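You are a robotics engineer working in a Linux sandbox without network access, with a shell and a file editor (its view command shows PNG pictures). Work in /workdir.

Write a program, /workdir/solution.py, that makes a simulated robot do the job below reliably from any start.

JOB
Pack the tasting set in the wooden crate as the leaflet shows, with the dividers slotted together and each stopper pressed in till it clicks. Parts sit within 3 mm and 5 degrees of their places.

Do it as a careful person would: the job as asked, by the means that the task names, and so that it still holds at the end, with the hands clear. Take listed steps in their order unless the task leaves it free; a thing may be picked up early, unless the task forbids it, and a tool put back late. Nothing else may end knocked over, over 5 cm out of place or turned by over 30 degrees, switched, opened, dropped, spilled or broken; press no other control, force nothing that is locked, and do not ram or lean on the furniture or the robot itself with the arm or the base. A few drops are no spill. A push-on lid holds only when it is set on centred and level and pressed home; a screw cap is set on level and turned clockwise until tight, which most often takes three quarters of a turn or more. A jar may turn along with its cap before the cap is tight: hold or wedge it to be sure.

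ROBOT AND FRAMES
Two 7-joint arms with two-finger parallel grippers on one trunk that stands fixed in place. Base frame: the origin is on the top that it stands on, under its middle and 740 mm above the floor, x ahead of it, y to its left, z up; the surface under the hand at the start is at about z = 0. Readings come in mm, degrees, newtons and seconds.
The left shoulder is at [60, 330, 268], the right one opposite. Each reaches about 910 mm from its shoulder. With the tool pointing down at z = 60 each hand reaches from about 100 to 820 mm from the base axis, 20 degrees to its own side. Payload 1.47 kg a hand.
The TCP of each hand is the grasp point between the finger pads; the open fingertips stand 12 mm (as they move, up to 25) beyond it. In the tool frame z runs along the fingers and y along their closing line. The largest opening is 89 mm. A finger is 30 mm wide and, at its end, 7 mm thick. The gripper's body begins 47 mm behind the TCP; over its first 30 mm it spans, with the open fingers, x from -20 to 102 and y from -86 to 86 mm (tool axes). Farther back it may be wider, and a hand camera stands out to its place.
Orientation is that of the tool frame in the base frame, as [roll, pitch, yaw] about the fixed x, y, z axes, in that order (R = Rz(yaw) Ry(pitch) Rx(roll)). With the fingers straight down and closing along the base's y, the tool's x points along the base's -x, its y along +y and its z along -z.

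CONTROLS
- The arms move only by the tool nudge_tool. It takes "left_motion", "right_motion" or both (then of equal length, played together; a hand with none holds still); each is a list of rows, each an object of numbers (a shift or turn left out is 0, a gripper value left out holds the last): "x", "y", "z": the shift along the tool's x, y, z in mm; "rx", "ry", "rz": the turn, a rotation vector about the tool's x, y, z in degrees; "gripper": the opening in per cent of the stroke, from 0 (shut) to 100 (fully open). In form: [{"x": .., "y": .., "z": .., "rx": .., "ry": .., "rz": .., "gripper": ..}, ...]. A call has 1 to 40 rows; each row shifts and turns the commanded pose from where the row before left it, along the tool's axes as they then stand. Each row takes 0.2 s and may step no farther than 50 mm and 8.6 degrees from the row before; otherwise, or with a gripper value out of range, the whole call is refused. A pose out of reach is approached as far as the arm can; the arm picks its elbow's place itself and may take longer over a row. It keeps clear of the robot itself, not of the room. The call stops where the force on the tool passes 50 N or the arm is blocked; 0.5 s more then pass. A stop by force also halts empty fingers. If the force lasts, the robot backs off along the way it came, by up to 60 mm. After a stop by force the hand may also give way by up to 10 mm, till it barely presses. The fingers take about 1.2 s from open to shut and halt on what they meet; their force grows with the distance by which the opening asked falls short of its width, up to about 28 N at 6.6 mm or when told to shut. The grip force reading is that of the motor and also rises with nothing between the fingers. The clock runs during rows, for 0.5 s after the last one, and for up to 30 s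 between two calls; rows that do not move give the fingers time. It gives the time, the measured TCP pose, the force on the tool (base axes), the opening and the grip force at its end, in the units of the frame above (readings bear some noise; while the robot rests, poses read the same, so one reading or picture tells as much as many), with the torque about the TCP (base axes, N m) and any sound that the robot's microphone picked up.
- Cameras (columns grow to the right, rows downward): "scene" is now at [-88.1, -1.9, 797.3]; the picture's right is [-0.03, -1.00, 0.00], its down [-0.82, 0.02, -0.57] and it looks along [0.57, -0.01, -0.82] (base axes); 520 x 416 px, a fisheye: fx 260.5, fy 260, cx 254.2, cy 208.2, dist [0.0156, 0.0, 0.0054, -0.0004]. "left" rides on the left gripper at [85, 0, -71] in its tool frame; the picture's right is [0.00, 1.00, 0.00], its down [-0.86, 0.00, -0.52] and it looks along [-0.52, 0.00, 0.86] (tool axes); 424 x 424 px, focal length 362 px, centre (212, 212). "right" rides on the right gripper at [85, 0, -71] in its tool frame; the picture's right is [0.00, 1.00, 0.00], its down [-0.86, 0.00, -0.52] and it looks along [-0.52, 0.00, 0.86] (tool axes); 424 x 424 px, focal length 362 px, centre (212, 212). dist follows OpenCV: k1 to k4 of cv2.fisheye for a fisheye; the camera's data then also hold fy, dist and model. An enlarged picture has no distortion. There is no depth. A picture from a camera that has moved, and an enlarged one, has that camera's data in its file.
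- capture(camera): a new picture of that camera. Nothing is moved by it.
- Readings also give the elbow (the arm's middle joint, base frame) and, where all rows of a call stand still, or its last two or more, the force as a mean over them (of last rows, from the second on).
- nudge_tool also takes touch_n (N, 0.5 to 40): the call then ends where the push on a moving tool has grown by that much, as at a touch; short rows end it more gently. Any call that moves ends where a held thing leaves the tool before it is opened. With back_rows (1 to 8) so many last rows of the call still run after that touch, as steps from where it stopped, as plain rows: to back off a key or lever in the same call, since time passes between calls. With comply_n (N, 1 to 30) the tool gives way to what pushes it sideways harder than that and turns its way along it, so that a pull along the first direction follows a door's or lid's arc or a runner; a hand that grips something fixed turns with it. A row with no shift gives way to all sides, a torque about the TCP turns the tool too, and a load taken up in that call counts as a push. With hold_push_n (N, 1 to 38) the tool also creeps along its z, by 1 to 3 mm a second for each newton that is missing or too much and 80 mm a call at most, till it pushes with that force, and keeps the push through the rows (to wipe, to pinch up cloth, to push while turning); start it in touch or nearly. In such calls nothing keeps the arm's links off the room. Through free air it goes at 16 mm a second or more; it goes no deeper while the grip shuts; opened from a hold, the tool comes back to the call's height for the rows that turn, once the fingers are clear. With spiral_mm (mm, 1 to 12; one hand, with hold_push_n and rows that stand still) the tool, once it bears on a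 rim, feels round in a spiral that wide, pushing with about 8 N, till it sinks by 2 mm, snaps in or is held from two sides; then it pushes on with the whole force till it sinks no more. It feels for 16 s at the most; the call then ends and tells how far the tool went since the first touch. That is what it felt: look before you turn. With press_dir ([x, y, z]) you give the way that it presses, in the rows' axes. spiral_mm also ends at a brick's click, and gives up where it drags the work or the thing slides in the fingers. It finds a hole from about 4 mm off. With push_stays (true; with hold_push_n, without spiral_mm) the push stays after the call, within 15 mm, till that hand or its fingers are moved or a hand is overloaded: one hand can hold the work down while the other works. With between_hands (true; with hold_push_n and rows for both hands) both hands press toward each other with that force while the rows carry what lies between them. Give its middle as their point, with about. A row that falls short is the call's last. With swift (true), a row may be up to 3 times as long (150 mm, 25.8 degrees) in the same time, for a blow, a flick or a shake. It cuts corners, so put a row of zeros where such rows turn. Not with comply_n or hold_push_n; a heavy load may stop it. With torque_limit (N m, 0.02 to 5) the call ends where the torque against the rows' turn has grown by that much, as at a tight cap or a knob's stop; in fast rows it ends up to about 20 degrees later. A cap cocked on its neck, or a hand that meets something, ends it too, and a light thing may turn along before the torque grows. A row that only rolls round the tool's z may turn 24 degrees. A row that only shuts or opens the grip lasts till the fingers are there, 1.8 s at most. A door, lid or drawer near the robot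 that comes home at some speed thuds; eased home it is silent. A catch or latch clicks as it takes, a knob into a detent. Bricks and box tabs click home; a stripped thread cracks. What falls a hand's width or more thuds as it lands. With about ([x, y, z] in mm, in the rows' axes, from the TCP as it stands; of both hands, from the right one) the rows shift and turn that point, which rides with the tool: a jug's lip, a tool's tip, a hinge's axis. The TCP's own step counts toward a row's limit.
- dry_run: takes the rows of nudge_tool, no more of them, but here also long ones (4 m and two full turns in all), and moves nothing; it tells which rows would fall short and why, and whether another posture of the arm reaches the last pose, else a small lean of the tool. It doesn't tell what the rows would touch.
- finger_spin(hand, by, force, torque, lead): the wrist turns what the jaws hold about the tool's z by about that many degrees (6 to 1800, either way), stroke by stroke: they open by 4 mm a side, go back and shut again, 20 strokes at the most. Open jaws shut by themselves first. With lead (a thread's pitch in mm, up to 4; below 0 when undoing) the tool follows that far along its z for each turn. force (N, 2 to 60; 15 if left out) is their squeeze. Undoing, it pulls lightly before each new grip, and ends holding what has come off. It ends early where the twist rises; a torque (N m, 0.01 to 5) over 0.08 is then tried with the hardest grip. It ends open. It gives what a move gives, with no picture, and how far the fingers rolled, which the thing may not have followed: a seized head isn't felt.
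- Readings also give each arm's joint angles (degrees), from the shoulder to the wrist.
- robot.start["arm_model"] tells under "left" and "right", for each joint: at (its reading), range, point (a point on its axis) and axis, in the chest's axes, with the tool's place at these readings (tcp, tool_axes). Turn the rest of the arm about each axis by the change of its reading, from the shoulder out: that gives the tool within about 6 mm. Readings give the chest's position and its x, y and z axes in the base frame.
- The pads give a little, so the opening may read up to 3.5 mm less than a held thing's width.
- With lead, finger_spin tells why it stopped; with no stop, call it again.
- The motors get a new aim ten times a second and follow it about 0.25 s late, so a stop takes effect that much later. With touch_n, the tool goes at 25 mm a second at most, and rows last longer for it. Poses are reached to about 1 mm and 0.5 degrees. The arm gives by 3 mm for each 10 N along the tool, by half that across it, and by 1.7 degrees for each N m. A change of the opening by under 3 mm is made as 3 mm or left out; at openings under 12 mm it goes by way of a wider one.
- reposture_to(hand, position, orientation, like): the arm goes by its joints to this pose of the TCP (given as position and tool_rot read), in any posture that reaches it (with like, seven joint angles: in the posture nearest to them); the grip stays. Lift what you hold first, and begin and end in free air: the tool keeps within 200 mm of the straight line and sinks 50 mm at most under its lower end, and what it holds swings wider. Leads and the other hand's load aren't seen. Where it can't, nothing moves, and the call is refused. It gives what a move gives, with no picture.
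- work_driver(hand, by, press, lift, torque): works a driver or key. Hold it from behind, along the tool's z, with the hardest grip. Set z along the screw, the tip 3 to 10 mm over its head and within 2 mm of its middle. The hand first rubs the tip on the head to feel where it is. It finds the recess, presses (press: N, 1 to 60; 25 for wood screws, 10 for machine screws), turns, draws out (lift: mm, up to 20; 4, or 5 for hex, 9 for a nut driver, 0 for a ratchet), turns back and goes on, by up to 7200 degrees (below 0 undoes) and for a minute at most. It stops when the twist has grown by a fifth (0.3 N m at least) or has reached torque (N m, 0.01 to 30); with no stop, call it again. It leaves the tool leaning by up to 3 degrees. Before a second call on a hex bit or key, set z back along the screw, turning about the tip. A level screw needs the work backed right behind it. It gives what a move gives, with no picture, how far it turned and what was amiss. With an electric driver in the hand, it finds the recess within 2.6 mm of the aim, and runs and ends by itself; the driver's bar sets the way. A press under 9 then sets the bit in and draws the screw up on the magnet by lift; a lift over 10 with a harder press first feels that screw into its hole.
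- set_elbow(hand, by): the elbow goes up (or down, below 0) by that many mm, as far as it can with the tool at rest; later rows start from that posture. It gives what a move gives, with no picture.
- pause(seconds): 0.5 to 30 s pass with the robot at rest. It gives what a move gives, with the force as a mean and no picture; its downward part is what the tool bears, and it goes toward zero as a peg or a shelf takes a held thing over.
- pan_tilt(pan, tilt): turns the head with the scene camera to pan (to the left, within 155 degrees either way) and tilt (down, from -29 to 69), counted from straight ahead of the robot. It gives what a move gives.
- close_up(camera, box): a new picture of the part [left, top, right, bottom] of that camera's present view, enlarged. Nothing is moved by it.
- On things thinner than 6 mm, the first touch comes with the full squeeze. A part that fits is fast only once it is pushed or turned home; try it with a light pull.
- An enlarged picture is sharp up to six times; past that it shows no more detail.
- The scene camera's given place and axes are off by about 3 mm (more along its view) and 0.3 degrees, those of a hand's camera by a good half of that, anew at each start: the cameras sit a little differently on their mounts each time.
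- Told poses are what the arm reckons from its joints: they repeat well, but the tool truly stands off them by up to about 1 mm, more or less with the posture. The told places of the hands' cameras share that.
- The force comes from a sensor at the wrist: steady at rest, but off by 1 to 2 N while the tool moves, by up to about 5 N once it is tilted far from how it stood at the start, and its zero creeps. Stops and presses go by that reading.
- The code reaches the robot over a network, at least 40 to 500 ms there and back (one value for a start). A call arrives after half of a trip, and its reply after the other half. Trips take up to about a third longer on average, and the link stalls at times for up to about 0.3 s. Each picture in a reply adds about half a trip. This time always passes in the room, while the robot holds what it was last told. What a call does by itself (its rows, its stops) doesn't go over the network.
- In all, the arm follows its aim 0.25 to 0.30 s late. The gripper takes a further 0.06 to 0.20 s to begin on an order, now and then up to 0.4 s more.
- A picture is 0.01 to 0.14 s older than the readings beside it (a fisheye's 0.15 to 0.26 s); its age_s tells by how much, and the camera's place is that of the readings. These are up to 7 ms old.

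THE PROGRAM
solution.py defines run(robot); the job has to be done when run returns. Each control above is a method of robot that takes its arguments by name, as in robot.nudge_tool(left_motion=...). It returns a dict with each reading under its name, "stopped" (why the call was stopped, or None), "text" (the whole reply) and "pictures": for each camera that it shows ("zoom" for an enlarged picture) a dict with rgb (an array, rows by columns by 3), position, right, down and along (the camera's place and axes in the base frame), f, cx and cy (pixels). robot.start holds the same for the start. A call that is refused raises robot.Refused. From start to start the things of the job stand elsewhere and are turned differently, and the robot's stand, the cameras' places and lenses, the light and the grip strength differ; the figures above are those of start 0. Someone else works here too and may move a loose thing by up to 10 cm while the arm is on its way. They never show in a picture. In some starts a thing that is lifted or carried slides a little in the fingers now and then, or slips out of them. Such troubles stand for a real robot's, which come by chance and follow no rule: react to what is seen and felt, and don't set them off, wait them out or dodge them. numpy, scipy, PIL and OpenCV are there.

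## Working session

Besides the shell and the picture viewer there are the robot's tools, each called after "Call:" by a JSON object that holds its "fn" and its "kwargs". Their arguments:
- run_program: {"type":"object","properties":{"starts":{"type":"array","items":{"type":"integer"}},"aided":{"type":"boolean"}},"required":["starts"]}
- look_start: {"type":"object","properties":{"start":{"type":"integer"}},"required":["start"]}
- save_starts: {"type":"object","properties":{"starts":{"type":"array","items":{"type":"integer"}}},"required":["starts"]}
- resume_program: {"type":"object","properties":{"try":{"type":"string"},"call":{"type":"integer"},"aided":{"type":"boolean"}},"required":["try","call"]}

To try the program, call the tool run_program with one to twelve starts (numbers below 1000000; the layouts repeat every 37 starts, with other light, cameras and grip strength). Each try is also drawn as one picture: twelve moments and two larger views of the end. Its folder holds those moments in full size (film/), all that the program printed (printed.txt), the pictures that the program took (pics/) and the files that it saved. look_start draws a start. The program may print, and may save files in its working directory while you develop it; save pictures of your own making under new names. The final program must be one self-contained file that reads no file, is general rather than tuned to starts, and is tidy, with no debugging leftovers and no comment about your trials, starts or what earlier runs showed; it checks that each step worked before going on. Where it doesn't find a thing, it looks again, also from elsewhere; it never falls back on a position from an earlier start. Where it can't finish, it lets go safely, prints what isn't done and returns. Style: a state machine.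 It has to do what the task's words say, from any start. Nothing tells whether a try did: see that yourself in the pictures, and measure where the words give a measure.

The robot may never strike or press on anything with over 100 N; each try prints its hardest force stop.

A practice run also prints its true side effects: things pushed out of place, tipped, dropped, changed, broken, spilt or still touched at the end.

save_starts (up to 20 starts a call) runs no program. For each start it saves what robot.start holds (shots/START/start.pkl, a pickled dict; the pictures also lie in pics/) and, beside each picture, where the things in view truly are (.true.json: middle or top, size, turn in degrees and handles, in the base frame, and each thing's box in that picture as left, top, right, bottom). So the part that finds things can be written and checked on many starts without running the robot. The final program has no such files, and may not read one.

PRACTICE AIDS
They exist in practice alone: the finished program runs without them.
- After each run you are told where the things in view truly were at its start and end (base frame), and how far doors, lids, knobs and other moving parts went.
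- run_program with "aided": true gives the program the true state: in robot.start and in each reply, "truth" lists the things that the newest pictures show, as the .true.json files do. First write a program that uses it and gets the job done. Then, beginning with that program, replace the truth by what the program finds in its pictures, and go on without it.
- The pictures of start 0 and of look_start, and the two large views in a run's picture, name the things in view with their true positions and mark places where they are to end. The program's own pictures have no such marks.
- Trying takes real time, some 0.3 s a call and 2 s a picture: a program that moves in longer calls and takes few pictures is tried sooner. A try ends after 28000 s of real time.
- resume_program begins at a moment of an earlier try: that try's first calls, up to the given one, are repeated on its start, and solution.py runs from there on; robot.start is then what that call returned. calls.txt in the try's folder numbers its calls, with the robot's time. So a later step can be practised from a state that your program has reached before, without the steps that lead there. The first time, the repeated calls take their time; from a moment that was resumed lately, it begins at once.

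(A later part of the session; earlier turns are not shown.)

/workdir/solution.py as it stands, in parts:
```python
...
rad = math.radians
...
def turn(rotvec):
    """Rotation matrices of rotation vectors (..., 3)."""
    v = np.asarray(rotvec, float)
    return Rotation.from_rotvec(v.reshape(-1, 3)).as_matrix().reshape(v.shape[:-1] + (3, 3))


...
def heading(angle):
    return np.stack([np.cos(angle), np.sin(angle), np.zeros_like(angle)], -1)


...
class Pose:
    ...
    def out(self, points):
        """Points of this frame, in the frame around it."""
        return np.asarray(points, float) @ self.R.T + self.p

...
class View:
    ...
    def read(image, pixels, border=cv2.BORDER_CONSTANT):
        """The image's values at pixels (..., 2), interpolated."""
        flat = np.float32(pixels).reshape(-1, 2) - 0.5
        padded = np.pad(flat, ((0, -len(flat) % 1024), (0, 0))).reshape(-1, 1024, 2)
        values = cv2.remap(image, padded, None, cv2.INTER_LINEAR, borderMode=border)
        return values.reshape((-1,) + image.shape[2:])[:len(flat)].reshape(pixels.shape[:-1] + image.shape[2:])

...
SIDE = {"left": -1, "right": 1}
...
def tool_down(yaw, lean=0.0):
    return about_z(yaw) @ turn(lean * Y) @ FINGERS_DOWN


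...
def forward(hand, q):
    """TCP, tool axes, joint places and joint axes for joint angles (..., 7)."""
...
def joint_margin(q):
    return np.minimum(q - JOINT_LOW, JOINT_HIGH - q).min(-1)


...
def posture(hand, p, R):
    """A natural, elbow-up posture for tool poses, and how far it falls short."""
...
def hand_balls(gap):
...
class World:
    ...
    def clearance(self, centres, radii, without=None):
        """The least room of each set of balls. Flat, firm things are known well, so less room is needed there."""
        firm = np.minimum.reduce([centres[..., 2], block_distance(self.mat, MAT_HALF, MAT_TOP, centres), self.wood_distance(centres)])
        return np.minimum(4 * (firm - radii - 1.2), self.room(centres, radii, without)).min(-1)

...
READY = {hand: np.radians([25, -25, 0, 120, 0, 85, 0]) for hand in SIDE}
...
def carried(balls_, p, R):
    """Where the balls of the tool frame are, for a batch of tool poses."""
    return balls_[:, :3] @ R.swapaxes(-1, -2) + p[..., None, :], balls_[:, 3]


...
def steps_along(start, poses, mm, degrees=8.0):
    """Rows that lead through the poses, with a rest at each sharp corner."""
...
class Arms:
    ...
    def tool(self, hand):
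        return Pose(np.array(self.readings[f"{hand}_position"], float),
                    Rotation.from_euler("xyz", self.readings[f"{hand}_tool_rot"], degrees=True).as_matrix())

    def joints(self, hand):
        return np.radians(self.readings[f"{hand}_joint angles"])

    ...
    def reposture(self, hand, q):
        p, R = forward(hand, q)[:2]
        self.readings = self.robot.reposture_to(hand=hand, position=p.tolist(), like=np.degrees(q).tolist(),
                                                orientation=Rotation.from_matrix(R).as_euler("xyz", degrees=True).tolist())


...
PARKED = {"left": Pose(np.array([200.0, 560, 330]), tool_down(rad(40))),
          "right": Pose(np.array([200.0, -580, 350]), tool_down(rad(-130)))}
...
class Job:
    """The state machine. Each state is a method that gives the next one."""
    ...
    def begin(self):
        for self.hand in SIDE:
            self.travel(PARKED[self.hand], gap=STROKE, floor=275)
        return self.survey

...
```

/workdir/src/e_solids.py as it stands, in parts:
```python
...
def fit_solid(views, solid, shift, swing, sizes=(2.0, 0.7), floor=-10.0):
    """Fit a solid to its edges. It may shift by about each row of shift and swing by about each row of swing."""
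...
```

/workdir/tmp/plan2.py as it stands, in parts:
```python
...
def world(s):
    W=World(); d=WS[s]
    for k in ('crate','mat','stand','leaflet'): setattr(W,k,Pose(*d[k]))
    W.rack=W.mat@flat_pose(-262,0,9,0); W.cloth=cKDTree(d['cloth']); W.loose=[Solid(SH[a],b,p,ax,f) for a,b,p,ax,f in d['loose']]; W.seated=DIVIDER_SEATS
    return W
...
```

```bash
cd /workdir; cat src/i_arm.py; sed -n 1,250p src/j_job.py
```

```text
# ---------------------------------------------------------------- arms and cameras

class Trouble(Exception):
    """A step didn't go as planned."""


GIVE = 1.2      # N for each mm that the tool is sent into something firm


def as_step(change):
    return dict(zip(("x", "y", "z", "rx", "ry", "rz"), map(float, [*change.p, *np.degrees(rotvec(change.R))])))


def steps_along(start, poses, mm, degrees=8.0):
    """Rows that lead through the poses, with a rest at each sharp corner."""
    rows, direction = [], None
    for pose in poses:
        shift = pose.p - start.p
        if dist(shift) > 5:
            if direction is not None and unit(shift) @ direction < 0.7:
                rows += [{}, {}]
            direction = unit(shift)
        count = math.ceil(max(dist(shift) / mm, start.angle_to(pose) / rad(degrees)) - 1e-6)
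        way = [start.towards(pose, part) for part in np.linspace(0, 1, count + 1)]
        rows += [as_step(a.inverse() @ b) for a, b in zip(way, way[1:])]
        start = pose
    return rows


class Arms:
    def __init__(self, robot):
        self.robot, self.readings = robot, robot.start

    def tool(self, hand):
        return Pose(np.array(self.readings[f"{hand}_position"], float),
                    Rotation.from_euler("xyz", self.readings[f"{hand}_tool_rot"], degrees=True).as_matrix())

    def joints(self, hand):
        return np.radians(self.readings[f"{hand}_joint angles"])

    def gap(self, hand):
        return self.readings[f"{hand}_finger_gap"]

    def push(self, hand):
        """The upward force on the tool."""
        return self.readings[f"{hand}_wrist_force"][2]

    def play(self, hand, rows, touch=None):
        """Run rows; tells whether a touch ended them."""
        for first in range(0, len(rows), 40):
            self.readings = self.robot.nudge_tool(**{f"{hand}_motion": rows[first:first + 40]}, **({"touch_n": touch} if touch else {}))
            stop = self.readings["stopped"]
            if stop and touch and "as much as was asked" in stop:
                return True
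            if stop:
                raise Trouble(stop)
        return False

    def can_follow(self, hand, poses):
        picks = np.unique(np.r_[0, 1, np.linspace(0, len(poses) - 1, 36).astype(int), len(poses) - 2].clip(0, len(poses) - 1))
        rows = steps_along(self.tool(hand), [poses[i] for i in picks], 4000, 170)
        rows = [row for row in rows if row]
        return not rows or "every row is in reach" in self.robot.dry_run(**{f"{hand}_motion": rows})["text"]

    def move(self, hand, poses, mm=45.0, touch=None, gap=None):
        rows = steps_along(self.tool(hand), poses, mm) + [{}]
        if gap is not None:
            rows[0] = dict(rows[0], gripper=100 * gap / STROKE)
        return self.play(hand, rows, touch)

    def reach(self, hand, pose, touch=None):
        """Make up what the tool is short of a pose, and come to rest."""
        for _ in range(3):
            tool = self.tool(hand)
            if dist(tool.p, pose.p) < 0.5 and tool.angle_to(pose) < rad(0.35):
                return False
            if self.move(hand, [pose], 25.0, touch):
                return True
        if dist(self.tool(hand).p, pose.p) > 3:
            raise Trouble("the arm falls short")
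        return False

    def shift(self, hand, shifts):
        """Shift the tool's aim, which lies beyond the tool while that bears on something."""
        R = self.tool(hand).R
        self.play(hand, [as_step(Pose(shift @ R, np.eye(3))) for shift in shifts] + [{}])

    def grip(self, hand, gap):
        self.play(hand, [{"gripper": 100 * gap / STROKE}, {}, {}])

    def rest(self):
        self.readings = self.robot.pause(seconds=0.5)

    def reposture(self, hand, q):
        p, R = forward(hand, q)[:2]
        self.readings = self.robot.reposture_to(hand=hand, position=p.tolist(), like=np.degrees(q).tolist(),
                                                orientation=Rotation.from_matrix(R).as_euler("xyz", degrees=True).tolist())


@dataclass
class Shot:
    """A picture, and how the arms stood."""
    camera: str
    picture: dict
    joints: dict
    tools: dict
    gaps: dict


class Eyes:
    def __init__(self, robot, arms):
        self.robot, self.arms = robot, arms
        self.plain = dict(robot.start["pictures"])       # each camera's last picture that was not enlarged
        self.casts = {camera: np.zeros(2) for camera in self.plain}
        self.mounts = {hand: arms.tool(hand).inverse() @ View(self.plain[hand]).pose for hand in SIDE}
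        self.correction = Pose(np.zeros(3), np.eye(3))   # of the scene camera

    def turn_head(self, pan, tilt):
        self.arms.readings = self.robot.pan_tilt(pan=pan, tilt=tilt)
        self.arms.rest()
        self.shoot("scene")

    def shoot(self, camera, at=None, half=0.0):
        """Take a picture; with a point, an enlarged one that reaches about that far around it."""
        if at is None:
            picture = self.plain[camera] = self.robot.capture(camera=camera)["pictures"][camera]
        else:
            plain = View(self.plain[camera])
            if camera in SIDE:
                plain.pose = self.arms.tool(camera) @ self.mounts[camera]
            size = np.array(plain.free.shape[::-1], float)
            reach = min(half * plain.f / dist(at, plain.pose.p), size.min() / 2)
            centre = plain.project(at).clip(reach, size - reach)
            picture = self.robot.close_up(camera=camera, box=[*map(float, centre - reach), *map(float, centre + reach)])["pictures"]["zoom"]
        return Shot(camera, picture, *({hand: read(hand) for hand in SIDE} for read in (self.arms.joints, self.arms.tool, self.arms.gap)))

    def develop(self, shot):
        view = View(shot.picture, self.casts[shot.camera])
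        view.pose = shot.tools[shot.camera] @ self.mounts[shot.camera] if shot.camera in SIDE else self.correction @ view.pose
        hide_robot(view, shot.joints, shot.tools, shot.gaps, shot.camera)
        return view

    def look(self, camera, at=None, half=0.0):
        return self.develop(self.shoot(camera, at, half))

    def calibrate(self, shots):
        """Learn a camera's colour cast and, for a hand with open fingers, its true place; gives the views."""
        camera = shots[0].camera
        self.casts[camera] = np.median([colour_cast(shot.picture["rgb"]) for shot in shots], axis=0)
        if camera in SIDE:
            views = [View(shot.picture, self.casts[camera]) for shot in shots]
            for view in views:
                view.pose = self.mounts[camera]
            self.mounts[camera] = self.mounts[camera].shifted(calibrate_mount(views)[0])
        return [self.develop(shot) for shot in shots]


# ---------------------------------------------------------------- the job

def camera_pose(x, y, z, yaw, dip):
    """The tool pose with the hand's camera at this place, looking that way (in degrees)."""
    R = tool_down(rad(yaw), rad(dip) - CAMERA_DIP)
    return Pose(np.array([x, y, z]) - R @ CAMERA_AT, R)


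PARKED = {"left": Pose(np.array([200.0, 560, 330]), tool_down(rad(40))),
          "right": Pose(np.array([200.0, -580, 350]), tool_down(rad(-130)))}
HEAD_POSES = [(-3, 62), (-15, 55), (12, 68)]
TOURS = [[camera_pose(*row) for row in rows] for rows in (
    [(220, -600, 430, 90, 65), (620, -330, 430, 180, 68), (540, -20, 430, 180, 72), (330, 130, 430, 180, 68),
     (330, -130, 430, 180, 68), (400, -420, 430, 180, 72)],
    [(480, -560, 430, 120, 66), (330, -330, 430, -10, 64), (330, -20, 430, -20, 62), (260, 230, 430, -90, 62),
     (200, -120, 430, -110, 64)])]
CRATE_FIT = 0.25        # the score of a crate that is really there
CENTRED = 2.0           # a solid farther than this from its place is set in again
MOST_TROUBLES, MOST_TRIES, MOST_STATES = 20, 7, 900


class Job:
    """The state machine. Each state is a method that gives the next one."""

    def __init__(self, robot):
        self.robot, self.world, self.arms = robot, World(), Arms(robot)
        self.eyes, self.planner = Eyes(robot, self.arms), Planner(self.world, self.arms)
        self.hand = None        # the one at work; the other is parked
        self.plan = None
        self.place = None       # where in the crate the plan leads, if it does
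        self.grasp = None       # how a thing is held, if one is
        self.exit = None        # the pose to back off to, while the fingers are among things
        self.tries = Counter()
        self.troubles = 0
        self.reviewed = False

    def run(self):
        state = self.begin
        for _ in range(MOST_STATES):
            try:
                state = state()
            except (Trouble, self.robot.Refused) as trouble:
                print(f"Trouble in state {state.__name__}: {trouble}")
                self.troubles += 1
                state = self.recover if self.troubles < MOST_TROUBLES else None
            if state is None:
                break
        self.finish()

    # ------------------------------------------------------------ moving

    def travel(self, pose, q=None, gap=None, floor=None):
        hand, arms = self.hand, self.arms
        load = hand_balls(max(arms.gap(hand), gap or 0))
        if self.grasp:
            load = np.vstack([load, balls(self.grasp.thing.skin()[::2], 1.0)])
        if q is None:
            q = posture(hand, pose.p, pose.R)[0]
        for attempt in range(2):
            path = self.planner.route(hand, pose, q, load, floor or self.world.skyline())
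            if path and arms.can_follow(hand, path):
                arms.move(hand, path, 35.0 if self.grasp else 45.0, gap=gap)
                arms.reach(hand, pose)
                return arms.rest()
            if attempt == 0:
                arms.move(hand, [arms.tool(hand).at_height(max(arms.tool(hand).p[2], 330))])
                arms.reposture(hand, READY[hand])
        self.planner.failed.append(pose.shifted(-BACK_OFF * Z))
        raise Trouble("no way leads there")

    def use(self, hand):
        if self.hand not in (None, hand):
            self.travel(PARKED[self.hand], gap=STROKE)
        self.hand = hand

    def is_at(self, pose):
        tool = self.arms.tool(self.hand)
        return dist(tool.p, pose.p) < 14 and tool.angle_to(pose) < rad(18)

    def go_in(self, station, pose, touch=5.0):
        """Go from a station's backed-off pose to a pose on its way; tells whether something was felt before."""
        hand, arms = self.hand, self.arms
        if not arms.can_follow(hand, [station.above, station.pose, pose]):
            self.planner.failed.append(station.pose)
            raise Trouble("the arm can't go in there")
        arms.reach(hand, station.above)
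        self.exit = station.above
        return arms.move(hand, [pose], 10.0, touch) or arms.reach(hand, pose, touch)

    def lower(self, station, sink, touch=4.0):
        """Go down till something is felt, about sink below a station; gives how far above that it was."""
        hand, arms = self.hand, self.arms
        seat, unloaded = station.pose.shifted(-sink * Z), arms.push(hand)
        if self.go_in(station, station.pose.shifted(4 * Z), touch) or arms.move(hand, [seat.shifted(-4 * Z)], 2.0, touch):
            arms.rest()
            height = arms.tool(hand).p[2] - seat.p[2]
            arms.shift(hand, [max(arms.push(hand) - unloaded - 1, 0) / GIVE * Z])
            return height
        return arms.tool(hand).p[2] - seat.p[2]

    def back_off(self):
        if self.exit is not None:
            self.arms.move(self.hand, [self.exit], 18.0)
            self.arms.reach(self.hand, self.exit)
            self.arms.rest()
            self.exit = None

    def let_go(self):
        grasp, self.grasp = self.grasp, None
        self.arms.grip(self.hand, grasp.opening - 2)
        self.back_off()

    # ------------------------------------------------------------ looking

    def views_from(self, poses, at=None, half=0.0):
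        shots = []
        for pose in poses:
            self.travel(pose, gap=STROKE)
            shots.append(self.eyes.shoot(self.hand, at, half))
        return shots

    def close_views(self, solid):
        poses = self.planner.viewpoints(self.hand, solid.p, 3)
        return [self.eyes.develop(shot) for shot in self.views_from(poses, solid.p, 4 * solid.shape.half)]

    def identify(self, views, sure, region=TABLE):
        """Find the solids that are still to be packed, beyond those that are sure."""
        world = self.world
        for view in views:
            view.hide(world.leaflet.out([x * X + up * LEAFLET_UP for x in (-200, 200) for up in (15, LEAFLET_LENGTH)]))
        finder = Finder(views, world.ground, region)
        for solid in world.contents() + sure:
            finder.explain(solid)
        world.loose = list(sure)
        for colour in (*reversed(COLOURS), "brown"):
            while shapes := [shape for shape, tint in world.unseen() if tint == colour]:
                solid = finder.next(shapes, colour)
                if solid is None:
                    break
                finder.explain(solid)
                world.loose.append(solid)

    def check_free(self, view, point, but=None):
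        """Make sure that no unknown glass or bottle stands near a point."""
        finder = Finder([view], self.world.ground, (point[:2] - 90, point[:2] + 90))
        for solid in self.world.loose + self.world.contents() + [but] * (but is not None):
            finder.explain(solid, 6.0)
        for colour in COLOURS:
            stranger = finder.next([GLASS, BOTTLE], colour)
            if stranger and stranger.fit > GOOD_FIT and showing(view, stranger)[0] > 0.6:
                raise Trouble(f"a {stranger} has been put near by")

    def find_again(self, thing):
        """Fit a thing anew, from the hand that is about to take it."""
        view = self.eyes.look(self.hand)
        if isinstance(thing, Divider):
            seen, value = fit_divider([view, self.eyes.look("scene", thing.p, 170)], thing)
            if value < DIVIDER_FIT:
                raise Trouble(f"the {thing} is no longer there")
            return seen
        views = [self.eyes.look(self.hand, thing.p, 40)] if thing.shape is STOPPER else [view]
        seen, value = track(views, thing, self.world.ground)
        if value < SEEN_FIT:
            raise Trouble(f"the {thing} is no longer there")
        self.check_free(view, thing.p, seen)
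        return seen

    def sight_grasp(self, view):
        """Fit the held solid, which may have slid or turned between the pads."""
        tool, thing = self.arms.tool(self.hand), self.grasp.thing
        if abs(self.arms.gap(self.hand) - self.grasp.width) > 5:
            raise Trouble(f"the {thing} is no longer held as it was")
        if isinstance(thing, Solid):
            solid = thing.moved(tool)
            views = [self.eyes.look(self.hand, solid.p, 28)] if solid.shape is STOPPER else [view]
            x, y, z = tool.R.T
            fits = [fit_solid(views, solid, [1.5 * wide * x, 0.5 * y, 1.5 * wide * z], [rad(1) * x, rad(3) * wide * y], sizes)
                    for wide, sizes in ((1, (2.0, 0.7)), (4, (4.0, 2.0, 0.7)))]
            solid, value = max(fits, key=lambda fit: fit[1] + 0.05 * (fit is fits[0]))
            if value > SEEN_FIT:
                self.grasp = replace(self.grasp, thing=solid.moved(tool.inverse()))

    def crate_views(self, views):
        """The views, without what lies over the crate."""
        things = self.world.contents() + ([self.grasp.thing.moved(self.arms.tool(self.hand))] if self.grasp else [])
        views = [copy(view) for view in views]
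        for view in views:
            view.free = view.free.copy()
            for thing in things:
                skin = thing.skin()
                view.hide(skin[skin[:, 2] > RIM - 5])
        return views

    def sight_crate(self, view):
        """Fit the crate anew; tells whether it was still about where it had been."""
        world, edges = self.world, grid_edges(self.world.seated)
        near, scene = self.crate_views([view, self.eyes.look("scene", world.crate.p, 250)])
        crate, value = fit_crate([scene], world.crate, edges=edges)
        if value < CRATE_FIT or dist(crate.p, world.crate.p) > 4:
            crate, value = find_crate([scene])
            if value < CRATE_FIT:
                raise Trouble("the crate can't be seen")
        if dist(crate.p, world.crate.p) < 6 and near.sees(crate.out(edges[:, :3])).mean() > 0.2:
            crate, value = fit_crate([near], world.crate, (3, 1.5, 0.8), edges)
        moved, world.crate = dist(crate.p, world.crate.p), crate
        return moved < 6

    def sight_packed(self, views, place):
        """Fit a solid that stands in the crate."""
        solid, value = fit_solid(views, self.world.packed[place].moved(self.world.crate), 2 * np.eye(3)[:2], [], floor=RIM)
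        if value < SEEN_FIT:
            raise Trouble(f"the {solid} doesn't stand in its cell")
        self.world.packed[place] = solid.moved(self.world.crate.inverse())

    def is_centred(self, place):
        return dist(self.world.packed[place].p, place.p) < CENTRED or self.tries["centre", place] >= 2

    # ------------------------------------------------------------ states: taking stock

    def begin(self):
        for self.hand in SIDE:
            self.travel(PARKED[self.hand], gap=STROKE, floor=275)
        return self.survey

    def survey(self):
        """Find the crate and what stands around it with the scene camera."""
        world, eyes = self.world, self.eyes
        self.use(None)
        for pan, tilt in HEAD_POSES:
            eyes.turn_head(pan, tilt)
            scene = eyes.calibrate([eyes.shoot("scene", np.array([320.0, y, 0]), 350) for y in (230, -240)])
            (world.crate, crate_fit), (world.mat, mat_fit) = find_crate(scene), find_mat(scene)
            if crate_fit > CRATE_FIT and mat_fit > 0.1:
                break
        else:
            raise Trouble("the crate can't be found")
        world.leaflet = find_leaflet(scene, world.mat)[0]
        self.use("right")
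        views = eyes.calibrate(self.views_from(TOURS[0]))
        world.mat = fit_mat(views, world.mat)[0]
        world.crate = fit_crate(self.crate_views(views), world.crate, (5, 2.5, 0.8), grid_edges(world.seated))[0]
        correction = register(scene, world.crate, world.mat)
        eyes.correction = correction @ eyes.correction
        for view in scene:
            view.pose = correction @ view.pose
        self.views = views + scene
        world.leaflet, world.stand = find_leaflet(self.views, world.mat)[0], find_stand(self.views, world.mat)[0]
        cloth = find_cloth(self.views)
```

```bash
cd /workdir; sed -n 250,570p src/j_job.py; cat dev.py; cat tools.py
```

```text
        cloth = find_cloth(self.views)
        world.cloth = cKDTree(cloth) if len(cloth) else None
        return self.take_stock

    def take_stock(self):
        """Find the bottles, stoppers and glasses; look closer at doubtful ones, and from elsewhere for missing ones."""
        world, views, inspected = self.world, self.views, []
        known = [solid for solid in world.loose if solid.fit > GOOD_FIT]
        fits = [track(views, solid, world.ground) for solid in known]
        sure = [seen for solid, (seen, value) in zip(known, fits) if value > GOOD_FIT and dist(seen.p, solid.p) < 2]
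        self.identify(views, sure)
        if world.unseen():
            views += [self.eyes.develop(shot) for shot in self.views_from(TOURS[1])]
            self.identify(views, sure)
        for _ in range(2):
            doubtful = [solid for solid in world.loose if solid not in sure and (solid.shape is STOPPER or solid.fit < GOOD_FIT)
                        and all(dist(solid.p, other.p) > 20 for other in inspected)]
            if doubtful:
                for solid in sorted(doubtful, key=lambda solid: solid.p[1]):
                    views += self.close_views(solid)
                inspected += doubtful
                self.identify(views, [solid for solid in world.loose if solid not in doubtful])
        for solid in list(world.loose):
            for place in world.places_for(solid):
                if solid.tilt < rad(10) and dist(world.crate.into(solid.p), place.p) < 10:
                    world.loose.remove(solid)
                    world.packed[place] = replace(place, p=np.append(world.crate.into(solid.p)[:2], place.p[2]))
        self.reviewed = False
        return self.find_rack if len(world.seated) < len(DIVIDER_SEATS) else self.choose

    def find_rack(self):
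        world = self.world
        self.use("left")
        lengths = [seat.length for seat in DIVIDER_SEATS[len(world.seated):]]
        x, y, _ = world.mat.out([-265, 0, 0])
        views = [self.eyes.look("scene", np.array([x, y, 30]), 220)]
        views += self.eyes.calibrate(self.views_from([camera_pose(x, y - 125, 275, 90, 62), camera_pose(x - 110, y, 300, 10, 66)]))
        world.racked = find_dividers(views, world.mat, lengths)
        if world.racked:
            world.rack = Pose(world.mat.out([-265, 0, MAT_TOP]), world.mat.R)
        if len(world.racked) < len(lengths):
            self.place = DIVIDER_SEATS[len(world.seated)]      # one may have slipped into its seat
            return self.tamp_divider
        return self.choose

    # ------------------------------------------------------------ states: choosing

    def goal(self, place, thing):
        """Where the held thing is brought for a place, and how far it then still goes down."""
        crate = self.world.crate
        if isinstance(thing, Divider):
            return replace(place, pose=crate @ place.pose.shifted(28 * Z)), 28.0
        sink = 5.0 if thing.shape is STOPPER else 1.0
        goal = (stopper_on(self.world.packed[place]) if thing.shape is STOPPER else place).moved(crate)
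        return replace(goal, p=goal.p + sink * Z), sink

    def choose(self):
        """Plan the leaflet's next step."""
        world = self.world
        if len(world.seated) < len(DIVIDER_SEATS):
            seat = DIVIDER_SEATS[len(world.seated)]
            return self.plan_for([(divider, seat) for divider in world.racked if divider.length == seat.length], ["left"])
        for self.place in BOTTLE_PLACES:
            if self.place in world.corked - world.pressed and self.tries["press", self.place] < MOST_TRIES:
                return self.press_stopper
        for shape in (BOTTLE, STOPPER, GLASS):
            options = [(solid, places[0]) for solid in world.loose if solid.shape is shape for places in [world.places_for(solid)]
                       if places and self.tries["take", places[0], shape] < MOST_TRIES]
            if options:
                options.sort(key=lambda option: (option[0].tilt > rad(10), dist(option[0].p, world.crate.p)))
                return self.plan_for(options, ["right", "left"])
        return None if self.reviewed else self.review

    def plan_for(self, options, hands):
        """Take the first of these things that can be brought to its place, or nearer to it; else clear the way to one."""
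        for thing, place in options:
            stages = [(0, [self.goal(place, thing)[0]])]
            plan = self.planner.best_plan(hands, thing, stages + self.planner.resting_goals(thing))
            if plan:
                self.plan, self.place = plan, place if plan.put.target is stages[0][1][0] else None
                self.tries["take", place, getattr(thing, "shape", None)] += 1
                return self.take
        for thing, _ in options:
            for other in sorted(self.world.loose, key=lambda other: dist(other.p, thing.p))[1:4]:
                plan = dist(other.p, thing.p) < 170 and self.planner.best_plan(hands, other, self.planner.resting_goals(other, thing))
                if plan and self.tries["clear", thing] < 3:
                    self.plan, self.place = plan, None
                    self.tries["clear", thing] += 1
                    return self.take
        for thing, place in options:
            self.tries["take", place, getattr(thing, "shape", None)] += 3
        raise Trouble("nothing of this step can be reached")

    # ------------------------------------------------------------ states: moving a thing

    def take(self):
        plan, arms, world = self.plan, self.arms, self.world
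        self.use(plan.hand)
        self.travel(plan.pick.above, plan.pick.q, plan.grasp.opening)
        things = world.racked if isinstance(plan.pick.target, Divider) else world.loose
        index = things.index(plan.pick.target)
        things[index] = thing = self.find_again(plan.pick.target)
        pick = plan.pick = self.planner.station(self.hand, [thing], plan.grasp, thing, 0.0, slanted=True)
        if pick is None:
            return self.choose
        if not self.is_at(pick.above):
            return self.take
        del things[index]
        if self.go_in(pick, pick.pose):
            arms.shift(self.hand, [6 * pick.way])
            if dist(arms.tool(self.hand).p, pick.pose.p) > 4:
                self.planner.failed.append(pick.pose)
                raise Trouble(f"the fingers met something on their way to the {thing}")
        arms.grip(self.hand, 0)
        if abs(arms.gap(self.hand) - plan.grasp.width + 0.7) > 2.5:
            arms.grip(self.hand, plan.grasp.opening)
            self.planner.failed.append(pick.pose)
            raise Trouble(f"the fingers didn't get hold of the {thing}")
        self.grasp = replace(plan.grasp, width=arms.gap(self.hand))
        self.back_off()
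        self.sight_grasp(self.eyes.look(self.hand))
        return self.carry

    def put_station(self):
        goal = self.goal(self.place, self.grasp.thing)[0] if self.place else self.plan.put.target
        station = self.planner.station(self.hand, [goal], self.grasp, None, 0.0)
        if station is None:
            raise Trouble(f"the {self.grasp.thing} can't be put there as it is held")
        return station

    def carry(self):
        """Bring the held thing over its goal, and make sure of both."""
        thing = self.grasp.thing
        put = self.put_station()
        self.travel(put.above, put.q)
        view = self.eyes.look(self.hand)
        self.sight_grasp(view)
        if self.place is None:
            self.check_free(view, put.target.p, self.grasp.thing.moved(self.arms.tool(self.hand)))
        elif not self.sight_crate(view):
            return self.carry
        elif self.place in self.world.packed:
            self.sight_packed([view], self.place)
        self.plan.put = self.put_station()
        if not self.is_at(self.plan.put.above):
            return self.carry
        if self.place is None:
            return self.set_down
        return self.seat_divider if isinstance(thing, Divider) else self.seat_stopper if thing.shape is STOPPER else self.seat_solid

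    def seat(self, tolerance):
        """Lower the held thing into its place and let go; if it lands too high, lift it again."""
        if self.lower(self.plan.put, self.goal(self.place, self.grasp.thing)[1]) < tolerance:
            self.let_go()
            return True
        self.back_off()
        self.tries["seat", self.place] += 1
        if self.tries["seat", self.place] % 3 == 0:
            raise Trouble(f"the {self.grasp.thing} doesn't go in")
        return False

    def seat_divider(self):
        return self.tamp_divider if self.seat(20) else self.carry

    def seat_solid(self):
        if not self.seat(6):
            return self.carry
        world, view = self.world, self.eyes.look(self.hand)
        world.packed[self.place], self.reviewed = self.place, False
        self.sight_crate(view)
        self.sight_packed([view], self.place)
        return self.choose if self.is_centred(self.place) else self.set_again

    def seat_stopper(self):
        if not self.seat(8.5):
            return self.carry
        self.world.corked.add(self.place)
        return self.choose

    def set_down(self):
        """Leave the held thing on the table, to take it anew."""
        world, put = self.world, self.plan.put
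        thing = put.target
        if isinstance(thing, Divider):
            self.lower(put, 0.0)
            self.let_go()
            return self.survey
        drop = thing.lowest - world.ground(thing.p[None])[0]
        if self.lower(put, drop) > drop + 6:
            self.back_off()
            raise Trouble(f"the {thing} lands on something")
        self.let_go()
        thing = replace(thing, p=thing.p - drop * Z)
        if thing.tilt < rad(10):
            world.loose.append(thing)
            return self.choose
        count = len(world.loose)
        self.identify(self.close_views(thing), world.loose, (thing.p[:2] - 100, thing.p[:2] + 100))
        if len(world.loose) == count:
            raise Trouble(f"the {thing} has rolled away")
        return self.choose

    def set_again(self):
        """Take a solid that stands off the middle of its cell, to set it in once more."""
        self.tries["centre", self.place] += 1
        solid = self.world.packed.pop(self.place).moved(self.world.crate)
        self.world.loose.append(solid)
        self.plan = self.planner.best_plan(["right", "left"], solid, [(0, [self.goal(self.place, solid)[0]])])
        return self.take if self.plan else self.survey

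    # ------------------------------------------------------------ states: pressing

    def feel_top(self, top, touch):
        """Come down on a point with shut fingers; gives how far above it they were stopped."""
        station = self.planner.press_station(self.hand, top)
        if station is None:
            raise Trouble("the fingers can't be brought there")
        if not self.is_at(station.above):
            self.travel(station.above, station.q)
        self.arms.grip(self.hand, 0)
        return self.lower(station, 0.0, touch)

    def tamp_divider(self):
        """Press a divider home, and feel that its top is level with the rim."""
        top = self.world.crate.out(self.place.pose.out(DIVIDER_HEIGHT * Z))
        height = self.feel_top(top, 9.0)
        self.back_off()
        if abs(height) > 2.5:
            raise Trouble(f"the {self.place} isn't in its seat")
        self.world.seated.append(self.place)
        return self.choose

    def press_stopper(self):
        """Press in small steps till it clicks, while keeping the fingers from dragging the bottle."""
        world, arms = self.world, self.arms
        self.tries["press", self.place] += 1
        self.use(self.hand or "right")
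        stopper = stopper_on(world.packed[self.place].moved(world.crate))
        station = self.planner.press_station(self.hand, stopper.along(STOPPER.half))
        self.travel(station.above, station.q, 40.0)
        self.sight_crate(self.eyes.look(self.hand))
        stopper = stopper_on(world.packed[self.place].moved(world.crate))
        stopper, value = fit_solid([self.eyes.look(self.hand, stopper.p, 40)], stopper, 2 * np.eye(3)[:2], [])
        if value < SEEN_FIT:
            world.corked.remove(self.place)
            raise Trouble("the stopper isn't on its bottle")
        unloaded = arms.push(self.hand)
        height = self.feel_top(stopper.along(STOPPER.half), 3.0)
        aim, shifts, clicked = arms.tool(self.hand).p, [], False
        while not clicked and arms.push(self.hand) - unloaded < 36 and len(shifts) < 16 and height > -3:
            drift = (arms.tool(self.hand).p - aim) * [1, 1, 0]
            shifts.append(-2.5 * Z - (0.7 * drift - 0.5 * (shifts[-1] * [1, 1, 0] if shifts else 0)).clip(-1.5, 1.5))
            arms.shift(self.hand, shifts[-1:])
            clicked = "snap" in arms.readings["text"] or "click" in arms.readings["text"]
        arms.shift(self.hand, [-shift for shift in reversed(shifts)])
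        self.back_off()
        if clicked:
            world.pressed.add(self.place)
        self.reviewed = False
        return self.choose

    # ------------------------------------------------------------ states: ending and recovering

    def review(self):
        """Look the crate over from several sides."""
        world = self.world
        self.use("right")
        edges, views = grid_edges(world.seated), []
        for pose in self.planner.viewpoints(self.hand, world.crate.p + CRATE_HEIGHT * Z, 3):
            views.append(self.eyes.develop(*self.views_from([pose])))
            self.sight_crate(views[-1])
            views[-1].pose = world.crate.inverse() @ views[-1].pose
        for view in views:
            view.pose = world.crate @ view.pose
        for self.place in list(world.packed):
            self.sight_packed(views, self.place)
        for self.place in world.packed:
            if not self.is_centred(self.place):
                return self.set_again
        self.reviewed = True
        return self.survey if world.unseen() and self.tries["search"] < 2 and not self.tries.update(["search"]) else None

    def recover(self):
        """Get the fingers out, put down what they still hold, and look at everything anew."""
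        arms = self.arms
        arms.rest()
        if self.grasp and arms.gap(self.hand) < 0.5 * self.grasp.width:
            self.grasp = None
        self.back_off()
        if self.grasp is None:
            return self.survey
        self.place = None
        self.plan.put = self.planner.refuge(self.hand, self.grasp, self.plan.pick)
        self.travel(self.plan.put.above, self.plan.put.q)
        return self.set_down

    def finish(self):
        world = self.world
        try:
            if self.grasp:
                self.travel(self.plan.pick.above, self.plan.pick.q)
                self.lower(self.plan.pick, 0.0)
                self.let_go()
            self.back_off()
            self.use(None)
        except (Trouble, self.robot.Refused) as trouble:
            print(f"The hand could not be cleared: {trouble}")
        undone = ([f"{seat} not seated" for seat in DIVIDER_SEATS if seat not in world.seated]
                  + [f"{place} not packed" for place in BOTTLE_PLACES + GLASS_PLACES if place not in world.packed]
                  + [f"{place} not centred" for place, solid in world.packed.items() if dist(solid.p, place.p) > 3]
                  + [f"stopper of the {place} not clicked in" for place in BOTTLE_PLACES if place not in world.pressed])
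        print("Not done: " + ", ".join(undone) if undone else "The tasting set is packed.")


def run(robot):
    Job(robot).run()
import sys,glob,time; sys.path.insert(0,'/workdir')
from tools import *
for _f in sorted(glob.glob('/workdir/src/*.py')): exec(compile(open(_f).read(),_f,'exec'))
np.set_printoptions(precision=1,suppress=True,linewidth=170)
def tool(d,h): return Pose(np.array(d[h+'_position']),Rotation.from_euler('xyz',d[h+'_tool_rot'],degrees=True).as_matrix())
def hide(v,st,own=None): hide_robot(v,{h:np.radians(st[h+'_joint angles']) for h in SIDE},{h:tool(st,h) for h in SIDE},{h:st[h+'_finger_gap'] for h in SIDE},own)
MOUNT=Pose(CAMERA_AT,turn(np.radians([-24.39,-24.39,87.58])))
def dataset(s):
    r='009_start%d'%s; V={}
    for h,names in (('right','ABCD'),('left','RK')):
        C={n:P(r,n) for n in names}; cast=np.median([colour_cast(c['rgb']) for c in C.values()],0)
        vs=[View(c,cast) for c in C.values()]
        for v in vs: v.pose=MOUNT
        sh,q=calibrate_mount(vs)
        for n,v in zip(names,vs):
            v.pose=tool(C[n]['state'],h)@MOUNT.shifted(sh); hide(v,C[n]['state'],h); V[n]=v
    cast=colour_cast(P(r,'SR')['rgb'])
    for n in ('SL','SR'):
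        c=P(r,n); V[n]=View(c,cast); hide(V[n],c['state'])
    return V
def draw(v,pts,col=(255,0,0),im=None,k=2):
    if im is None:
        im=cv2.resize(v.rgb,None,fx=k,fy=k,interpolation=cv2.INTER_CUBIC); fr=cv2.resize(v.free,None,fx=k,fy=k)<.5; im[fr]=im[fr]//2+np.uint8([60,0,60])
    for u in v.project(np.reshape(pts,(-1,3))):
        if abs(u).max()<1e4: cv2.circle(im,tuple((u*k).astype(int)),0 if k<2 else 1,col,-1)
    return im

_DS=None
def cached_dataset(s):
    global _DS
    if _DS is None: _DS=pickle.load(open('/workdir/tmp/ds.pkl','rb'))
    V={}
    for n,d in _DS[s].items():
        v=View(dict(rgb=d['rgb'],position=d['p'],right=d['R'][:,0],down=d['R'][:,1],along=d['R'][:,2],f=d['f'],cx=d['centre'][0],cy=d['centre'][1]),d['cast']); v.free=d['free'].copy(); V[n]=v
    return V
import pickle, json, numpy as np, cv2
from PIL import Image
def load(s): return pickle.load(open(f'/workdir/shots/{s}/start.pkl','rb'))
def truth(s):
    out={}
    for c in ('scene','left','right'):
        for t in json.load(open(f'/workdir/shots/{s}/pics/000_{c}.true.json'))['things']:
            out[(t['name'],tuple(t['centre']))]=t
    return list(out.values())
def montage(ims,cols,path,scale=1):
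    h=max(i.shape[0] for i in ims); w=max(i.shape[1] for i in ims)
    rows=(len(ims)+cols-1)//cols
    M=np.zeros((rows*h,cols*w,3),np.uint8)
    for k,i in enumerate(ims):
        if i.ndim==2: i=np.dstack([i]*3)
        M[k//cols*h:k//cols*h+i.shape[0],k%cols*w:k%cols*w+i.shape[1]]=i
    if scale!=1: M=cv2.resize(M,None,fx=scale,fy=scale,interpolation=cv2.INTER_CUBIC)
    Image.fromarray(M).save(path)
def project(cam,P):
    P=np.asarray(P,float)
    R=np.array([cam['right'],cam['down'],cam['along']]); q=(P-np.array(cam['position']))@R.T
    x,y,z=q[...,0],q[...,1],q[...,2]
    if cam.get('model')=='fisheye':
        r=np.hypot(x,y); th=np.arctan2(r,z); k=cam['dist']
        td=th*(1+k[0]*th**2+k[1]*th**4+k[2]*th**6+k[3]*th**8); s=td/np.maximum(r,1e-9)
        return np.stack([cam['cx']+cam['f']*x*s,cam['cy']+cam['fy']*y*s],-1)
    return np.stack([cam['cx']+cam['f']*x/z,cam['cy']+cam['f']*y/z],-1)
def ortho(cam,x0,x1,y0,y1,z,res):
    xs=np.arange(x1,x0,-res); ys=np.arange(y1,y0,-res)
    X,Y=np.meshgrid(xs,ys,indexing='ij')
    uv=project(cam,np.stack([X,Y,np.full_like(X,z)],-1)).astype(np.float32)
    return cv2.remap(cam['rgb'],uv[...,0],uv[...,1],cv2.INTER_CUBIC)
def P(run,n): return pickle.load(open(f'/workdir/runs/{run}/{n}.pkl','rb'))
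def ray(cam,uv):
    uv=np.asarray(uv,float)
    return np.array(cam['along'])+((uv[...,0:1]-cam['cx'])*np.array(cam['right'])+(uv[...,1:2]-cam['cy'])*np.array(cam['down']))/cam['f']
def hit(cam,uv,val,ax=2):
    d=ray(cam,uv); o=np.array(cam['position']); return o+d*((val-o[ax])/d[...,ax:ax+1])
def plane(cam,o,u,v,a0,a1,b0,b1,res,grid=5):
    "picture resampled on a plane: columns along u from a0, rows along v from b1 down; with grid ticks"
    A,Bv=np.meshgrid(np.arange(a0,a1,res),np.arange(b1,b0,-res))
    uv=project(cam,np.array(o,float)+A[...,None]*np.array(u,float)+Bv[...,None]*np.array(v,float)).astype(np.float32)
    im=cv2.remap(cam['rgb'],uv[...,0],uv[...,1],cv2.INTER_CUBIC).copy()
    im=(255*(im/255.)**0.75).astype(np.uint8)
    if grid:
        for a in np.arange(np.ceil(a0/grid)*grid,a1,grid):
            for b in np.arange(np.ceil(b0/grid)*grid,b1,grid):
                cv2.circle(im,(int(round((a-a0)/res)),int(round((b1-b)/res))),1,(255,255,0),-1)
            if a%(2*grid)==0: cv2.putText(im,'%d'%a,(int((a-a0)/res)-8,12),0,.4,(0,255,255),1)
        for b in np.arange(np.ceil(b0/grid)*grid,b1,grid):
            if b%(2*grid)==0: cv2.putText(im,'%d'%b,(0,int((b1-b)/res)+4),0,.4,(0,255,255),1)
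    return im
STARTS=[37,40,42,44,47,48,55,56,57,58,63,65]
def alltruth(s):
    out={}
    for n in ('A','B','C','D','SR','SL','K','R'):
        for t in P('009_start%d'%s,n)['truth']:
            c=np.array(t['centre'])
            if not any(u['name']==t['name'] and np.linalg.norm(c-u['centre'])<5 for u in out.values()): out[len(out)]=t
    return list(out.values())
```

```bash
cd /workdir; cat runs/015_start0/log.txt | cut -c1-260; cat tmp/plan.py; cat tmp/plan2.py
```

```text
0/0 STATE begin cpu 0
13/32   drift right [ 49.  -9. -30.  -1. -21.   6.  26.] [ -61.  -37.    0.  129.    0.   88. -111.]
13/32 STATE survey cpu 1
19/39   drift right [ 49.  -9. -30.  -1. -21.   6.  26.] [ -61.  -37.    0.  129.    0.   88. -111.]
24/41   crate find_crate [320.1 134.6] -89.8 q0.63 [array([315., 130.])]
24/41   mat [311.3 133.2] q0.21
37/64   drift right [-21.  -0.  20.  -0.   3.   0.  -2.] [ -0.  -6.   0. 107.  -0.  70.   0.]
44/72   drift right [-40.  -0.  40.   0.   1.   0.  -1.] [ 39.  -1.   1. 103.  -9.  69.  43.]
51/80   drift right [-53.   2.  55.  -0.  -3.   1.   2.] [69.  2.  1. 97. -9. 79. 72.]
56/86   drift right [-28.  -4.  17.  -0.  15.   0. -16.] [ 49. -44.   2. 136.  -6.  82.  51.]
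61/92   drift right [ 27.  -4. -17.  -0. -17.   1.  18.] [-21. -49.  -1. 141.   4.  76. -22.]
62/92   crate survey [314.4 129.9] -90.2 q0.59 [array([315., 130.])]
62/92 STATE take_stock cpu 6
62/92   identify 8 views; unseen [] 
      blue bottle [ 307.1 -263.3   56.5] ax [0.0, 0.0, 1.0] q0.50 err [-1.9  0.7 -0.5] tilt 0 
      blue glass [179.3 -99.8  39. ] ax [0.0, 0.0, 1.0] q0.56 err [-0.7  0.2  0. ] tilt 0 
      blue glass [ 271.3 -107.9   39. ] ax [0.0, 0.0, 1.0] q0.54 err [-0.7  0.1  0. ] tilt 0 
      blue glass [ 361.7 -172.1   39. ] ax [0.0, 0.0, 1.0] q0.50 err [-1.3 -0.1  0. ] tilt 0 
      green bottle [ 382.3 -264.3   56.5] ax [0.0, 0.0, 1.0] q0.54 err [-0.7 -0.3 -0.5] tilt 0 
      green glass [313.  -34.8  39. ] ax [0.0, 0.0, 1.0] q0.57 err [-1.   0.2  0. ] tilt 0 
      green glass [ 392.4 -106.3   39. ] ax [0.0, 0.0, 1.0] q0.55 err [-1.6 -0.3  0. ] tilt 0 
      green glass [ 76.4 -59.2  30. ] ax [0.0, 0.0, 1.0] q0.53 err [-0.6 -0.2  0. ] tilt 0 
      orange bottle [ 231.6 -248.3   56.5] ax [0.0, 0.0, 1.0] q0.54 err [-0.4  0.7 -0.5] tilt 0 
      orange glass [ 306.1 -170.4   39. ] ax [0.0, 0.0, 1.0] q0.54 err [ -87.9 -128.4    0. ] tilt 0 
      orange glass [392.5 -42.2  39. ] ax [0.0, 0.0, 1.0] q0.45 err [-1.5 -0.2  0. ] tilt 0 
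      orange glass [  22.1 -164.7   30. ] ax [0.0, 0.0, 1.0] q0.51 err [-0.9  0.3  0. ] tilt 0 
      stopper [137.6  57.1  12. ] ax [0.0, 0.0, 1.0] q0.44  
      stopper [194.5  34.4  21. ] ax [0.0, 0.0, 1.0] q0.39  
      stopper [96.6  2.5 12. ] ax [0.0, 0.0, 1.0] q0.56 
63/92   DRY right hand would fall short: row 22 (row 22: the arm would meet the other arm; short by 30.0 mm and 5.0 degrees; no clear posture reaches the last pose from here; it does with the tool turned by [-7.0, 13.0, -2.0] degrees about the base axes)
65/106   REPOSTURE right
66/106   DRY right hand would fall short: row 17, 18 (row 17: the arm would meet the other arm; short by 5.0 mm and 1.0 degrees; no clear posture reaches the last pose from here; it does with the tool turned by [-7.0, 13.0, -2.0] degrees about the base axes)
66/106 TROUBLE take_stock no way leads there
66/106 STATE recover cpu 15
67/107 STATE survey cpu 15
73/119   drift right [ 67. -18. -37.  -2. -31.  13.  37.] [ -61.  -37.    0.  129.    0.   88. -111.]
78/121   crate find_crate [314.1 129.8] -90.0 q0.64 [array([315., 130.])]
78/121   mat [304.7 129.6] q0.25
98/149   drift right [-28.  -0.  27.   0.   1.  -0.  -1.] [ 39.  -1.   1. 103.  -9.  69.  43.]
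105/157   drift right [-42.   1.  43.  -0.  -2.   0.   1.] [69.  2.  1. 97. -9. 79. 72.]
112/165   drift right [-19.  -2.  12.   0.  10.  -0. -11.] [ 49. -44.   2. 136.  -6.  82.  51.]
119/173   drift right [ 36.  -5. -21.  -1. -22.   4.  23.] [-21. -49.  -1. 141.   4.  76. -22.]
120/173   crate survey [314.5 129.8] -90.2 q0.60 [array([315., 130.])]
120/173 STATE take_stock cpu 21
120/173 Traceback (most recent call last):
  File "solution.py", line 2127, in run
    try: job.run()
         ~~~~~~~^^
  File "solution.py", line 1531, in run
    state = state()
  File "solution.py", line 2101, in g
    try: return f()
                ~^^
  File "solution.py", line 1746, in take_stock
    fits = [track(views, solid, world.ground) for solid in known]
            ~~~~~^^^^^^^^^^^^^^^^^^^^^^^^^^^^
  File "solution.py", line 797, in track
    return fit_solid(views, solid, 3 * np.eye(3)[:2], [rad(6) * Z] * (abs(solid.axis[2]) < 0.99), (3.0, 1.5, 0.7), floor)
                                                      ~~~~~~~~~~~~~^~~~~~~~~~~~~~~~~~~~~~~~~~~~~
TypeError: can't multiply sequence by non-int of type 'numpy.bool'

exec(open('/workdir/dev.py').read())
import os
def perceive(s):
    V=cached_dataset(s); T=alltruth(s); W=World()
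    S=[V['SL'],V['SR']]; H=[V[n] for n in 'ABCD']
    crate,q=find_crate(S); mat,qm=find_mat(S); W.crate,qc=fit_crate([V['C']],crate,(5,2.5,.8)); W.mat,_=fit_mat(H,mat); mount=register(S,W.crate,W.mat)
    for v in S: v.pose=v.pose@mount
    W.leaflet,_=find_leaflet(S+[V['A'],V['C']],W.mat); W.stand,_=find_stand(S+[V['C'],V['B'],V['K']],W.mat)
    for v in V.values(): v.hide(W.leaflet.out([(x,0,0)+t*LEAFLET_UP for x in (-200,200) for t in (15,300)]))
    t0=time.time(); c=find_cloth(H+[V['SR']]); W.cloth=cKDTree(c); log=['cloth %s %s n=%d'%(c.min(0),c.max(0),len(c))]
    F=Finder(H+S+[V['K']],W.ground,TABLE)
    for col in (*COLOURS[::-1],'brown'):
        need=[sh for (sh,c_) in W.wanted().elements() if c_==col]
        while need:
            b=F.next(list(dict.fromkeys(need)),col)
            if b is None: log.append('MISSING %s'%col); break
            W.loose.append(b); need.remove(b.shape); F.explain(b)
            if col=='brown': log.append('st %s t%.0f q%.2f'%(b.p,np.degrees(b.tilt),b.fit))
    for t in T:
        if 'bottle' in t['name'] or 'glass' in t['name']:
            c=[f for f in W.loose if f.colour in t['name'] and f.shape.name in t['name']]
            if not c: continue
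            f=min(c,key=lambda f:dist(f.p,t['centre'])); e=f.p-t['centre']; et=np.degrees(f.tilt)-t['tilt']
            if dist(e)>3 or abs(et)>4: log.append('%s %s e=%s tilt %d/%.0f q%.2f'%(f,t['centre'],e,t['tilt'],np.degrees(f.tilt),f.fit))
    print(s,'t %.1f'%(time.time()-t0),' | '.join(log),flush=True)
    return dict(crate=(W.crate.p,W.crate.R),mat=(W.mat.p,W.mat.R),stand=(W.stand.p,W.stand.R),leaflet=(W.leaflet.p,W.leaflet.R),cloth=W.cloth.data,loose=[(b.shape.name,b.colour,b.p,b.axis,b.fit) for b in W.loose])
if __name__=='__main__':
    pickle.dump({s:perceive(s) for s in STARTS},open('tmp/worlds.pkl','wb'))
exec(open('/workdir/dev.py').read())
WS=pickle.load(open('tmp/worlds.pkl','rb'))
SH={x.name:x for x in (GLASS,BOTTLE,STOPPER)}
class FakeArms:
    def __init__(s): s.q={h:READY[h].copy() for h in SIDE}
    def joints(s,h): return s.q[h]
    def tool(s,h): return Pose(*forward(h,s.q[h])[:2])
def world(s):
    W=World(); d=WS[s]
    for k in ('crate','mat','stand','leaflet'): setattr(W,k,Pose(*d[k]))
    W.rack=W.mat@flat_pose(-262,0,9,0); W.cloth=cKDTree(d['cloth']); W.loose=[Solid(SH[a],b,p,ax,f) for a,b,p,ax,f in d['loose']]; W.seated=DIVIDER_SEATS
    return W
def desc(pl): return '%s b%.0f w%.0f c%.0f/%.0f/%.0f lean %.0f/%.0f%s'%(pl.hand[0],np.degrees(math.atan2(pl.grasp.thing.axis[0],-pl.grasp.thing.axis[2])),pl.grasp.width,pl.grasp.cost,pl.pick.cost,pl.put.cost,*[np.degrees(np.arccos(-x.pose.R[2,2].clip(-1,1))) for x in (pl.pick,pl.put)],'' if pl.pick.way[2]>.999 else ' along')
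for s in map(int,sys.argv[1:]) if len(sys.argv)>1 else STARTS:
    W=world(s); A=FakeArms(); PL=Planner(W,A); t00=time.time(); log=[]
    for shape in (BOTTLE,STOPPER,GLASS):
        for it in range(14):
            todo=sorted([x for x in W.loose if x.shape is shape],key=lambda x:(round(x.tilt,1),-x.p[1]))
            if not todo: break
            def goal(x):
                if shape is STOPPER:
                    pl=next(p for p in BOTTLE_PLACES if p not in W.corked); g=stopper_on(pl.moved(W.crate)); return pl,replace(g,p=g.p+5*Z)
                pl=next(p for p in BOTTLE_PLACES+GLASS_PLACES if p not in W.packed and p.shape is shape and p.colour==x.colour); g=pl.moved(W.crate); return pl,replace(g,p=g.p+Z)
            t0=time.time(); plan=None
            for x in todo:
                for h in ('right','left'):
                    pl,g=goal(x); plan=PL.plan(h,x,[g]); kind='direct'
                    if not plan:
                        for k,gs in enumerate(PL.resting_goals(x)):
                            plan=PL.plan(h,x,gs); kind='stage%d'%k
                            if plan: break
                    if plan: break
                if plan: break
            if not plan: log.append('NOPLAN %s'%[(str(x),x.p,x.axis) for x in todo]); W.loose=[x for x in W.loose if x not in todo]; break
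            h=plan.hand; t1=time.time()
            r1=PL.route(h,plan.pick.above,plan.pick.q,hand_balls(plan.grasp.opening),W.skyline()); A.q[h]=plan.pick.q
            W.loose.remove(x)
            r2=PL.route(h,plan.put.above,plan.put.q,np.vstack([hand_balls(plan.grasp.width),balls(plan.grasp.thing.skin()[::3])]),W.skyline()); A.q[h]=plan.put.q
            if kind!='direct': W.loose.append(replace(plan.put.target,p=plan.put.target.p-Z*[1,1,5,10][int(kind[-1])]))
            elif shape is STOPPER: W.corked.add(pl)
            else: W.packed[pl]=pl
            if kind!='direct' or plan.cost>18 or not r1 or not r2 or x.tilt>.3 or len(sys.argv)>1:
                log.append('%s %s t%.0f %s %s r%s/%s t%.1f+%.1f'%(x,x.p.round(),np.degrees(x.tilt),kind,desc(plan),r1 and int(max(p.p[2] for p in r1)),r2 and int(max(p.p[2] for p in r2)),t1-t0,time.time()-t1))
    print(s,'t %.0f'%(time.time()-t00)); print('\n'.join('   '+l for l in log),flush=True)
```

```bash
cd /workdir; python3 - <<'E'
import re
p='src/e_solids.py'; s=open(p).read()
s=s.replace("""    return fit_solid(views, solid, 3 * np.eye(3)[:2], [rad(6) * Z] * (abs(solid.axis[2]) < 0.99), (3.0, 1.5, 0.7), floor)""",
"""    swing = [rad(6) * Z] if abs(solid.axis[2]) < 0.99 else []
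    return fit_solid(views, solid, 3 * np.eye(3)[:2], swing, (3.0, 1.5, 0.7), floor)""")
open(p,'w').write(s)
E
cat > exp.py <<'E'
"exp.py file: solution.py = src + that file"
import sys,glob
s=''.join(open(f).read().rstrip('\n')+'\n' for f in sorted(glob.glob('/workdir/src/*.py')))
open('/workdir/solution.py','w').write(s+'\n'+open(sys.argv[1]).read())
E
cat > tmp/probe.py <<'E'
def run(robot):
    import pickle
    job=Job(robot); job.begin(); arms=job.arms; out=[]
    for h in SIDE:
        print(h,np.degrees(arms.joints(h)).round(),arms.readings[h+'_elbow'],arms.readings['clock'])
        arms.readings=robot.set_elbow(hand=h,by=100); print(arms.readings['text'][:200])
        print(h,np.degrees(arms.joints(h)).round(),arms.readings[h+'_elbow'],arms.readings['clock'],arms.tool(h).p,np.degrees(posture(h,PARKED[h].p,PARKED[h].R)[0]).round())
    h='right'; arms.reposture(h,READY[h]); rng=np.random.default_rng(1)
    n=6000
    p=rng.uniform([-60,-560,20],[330,380,300],(n,3)); R=turn(heading(rng.uniform(0,6.28,n))*rng.uniform(0,1.3,(n,1))**2/1.3)@tool_down(rng.uniform(0,6.28,n))
    q,short=posture(h,p,R); ok=(short<1)&(joint_margin(q)>rad(8))
    ok&=job.world.clearance(*carried(hand_balls(50),p,R))>-5
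    q0=arms.joints(h)
    for i in np.flatnonzero(ok)[:1500]:
        qs=np.linspace(q0,q[i],9)[1:]; P,RR=forward(h,qs)[:2]; P[:,2]=np.maximum(P[:,2],330)
        poses=[Pose(a,b) for a,b in zip(P,RR)]+[Pose(p[i],R[i])]
        rows=[r for r in steps_along(arms.tool(h),poses,4000,170) if r]
        try: out.append((p[i],R[i],q[i],len(rows),robot.dry_run(right_motion=rows)['text']))
        except robot.Refused as e: pass
    pickle.dump((out,arms.joints('left')),open('probe.pkl','wb'))
E
python3 exp.py tmp/probe.py
```

```text
(no output)
```

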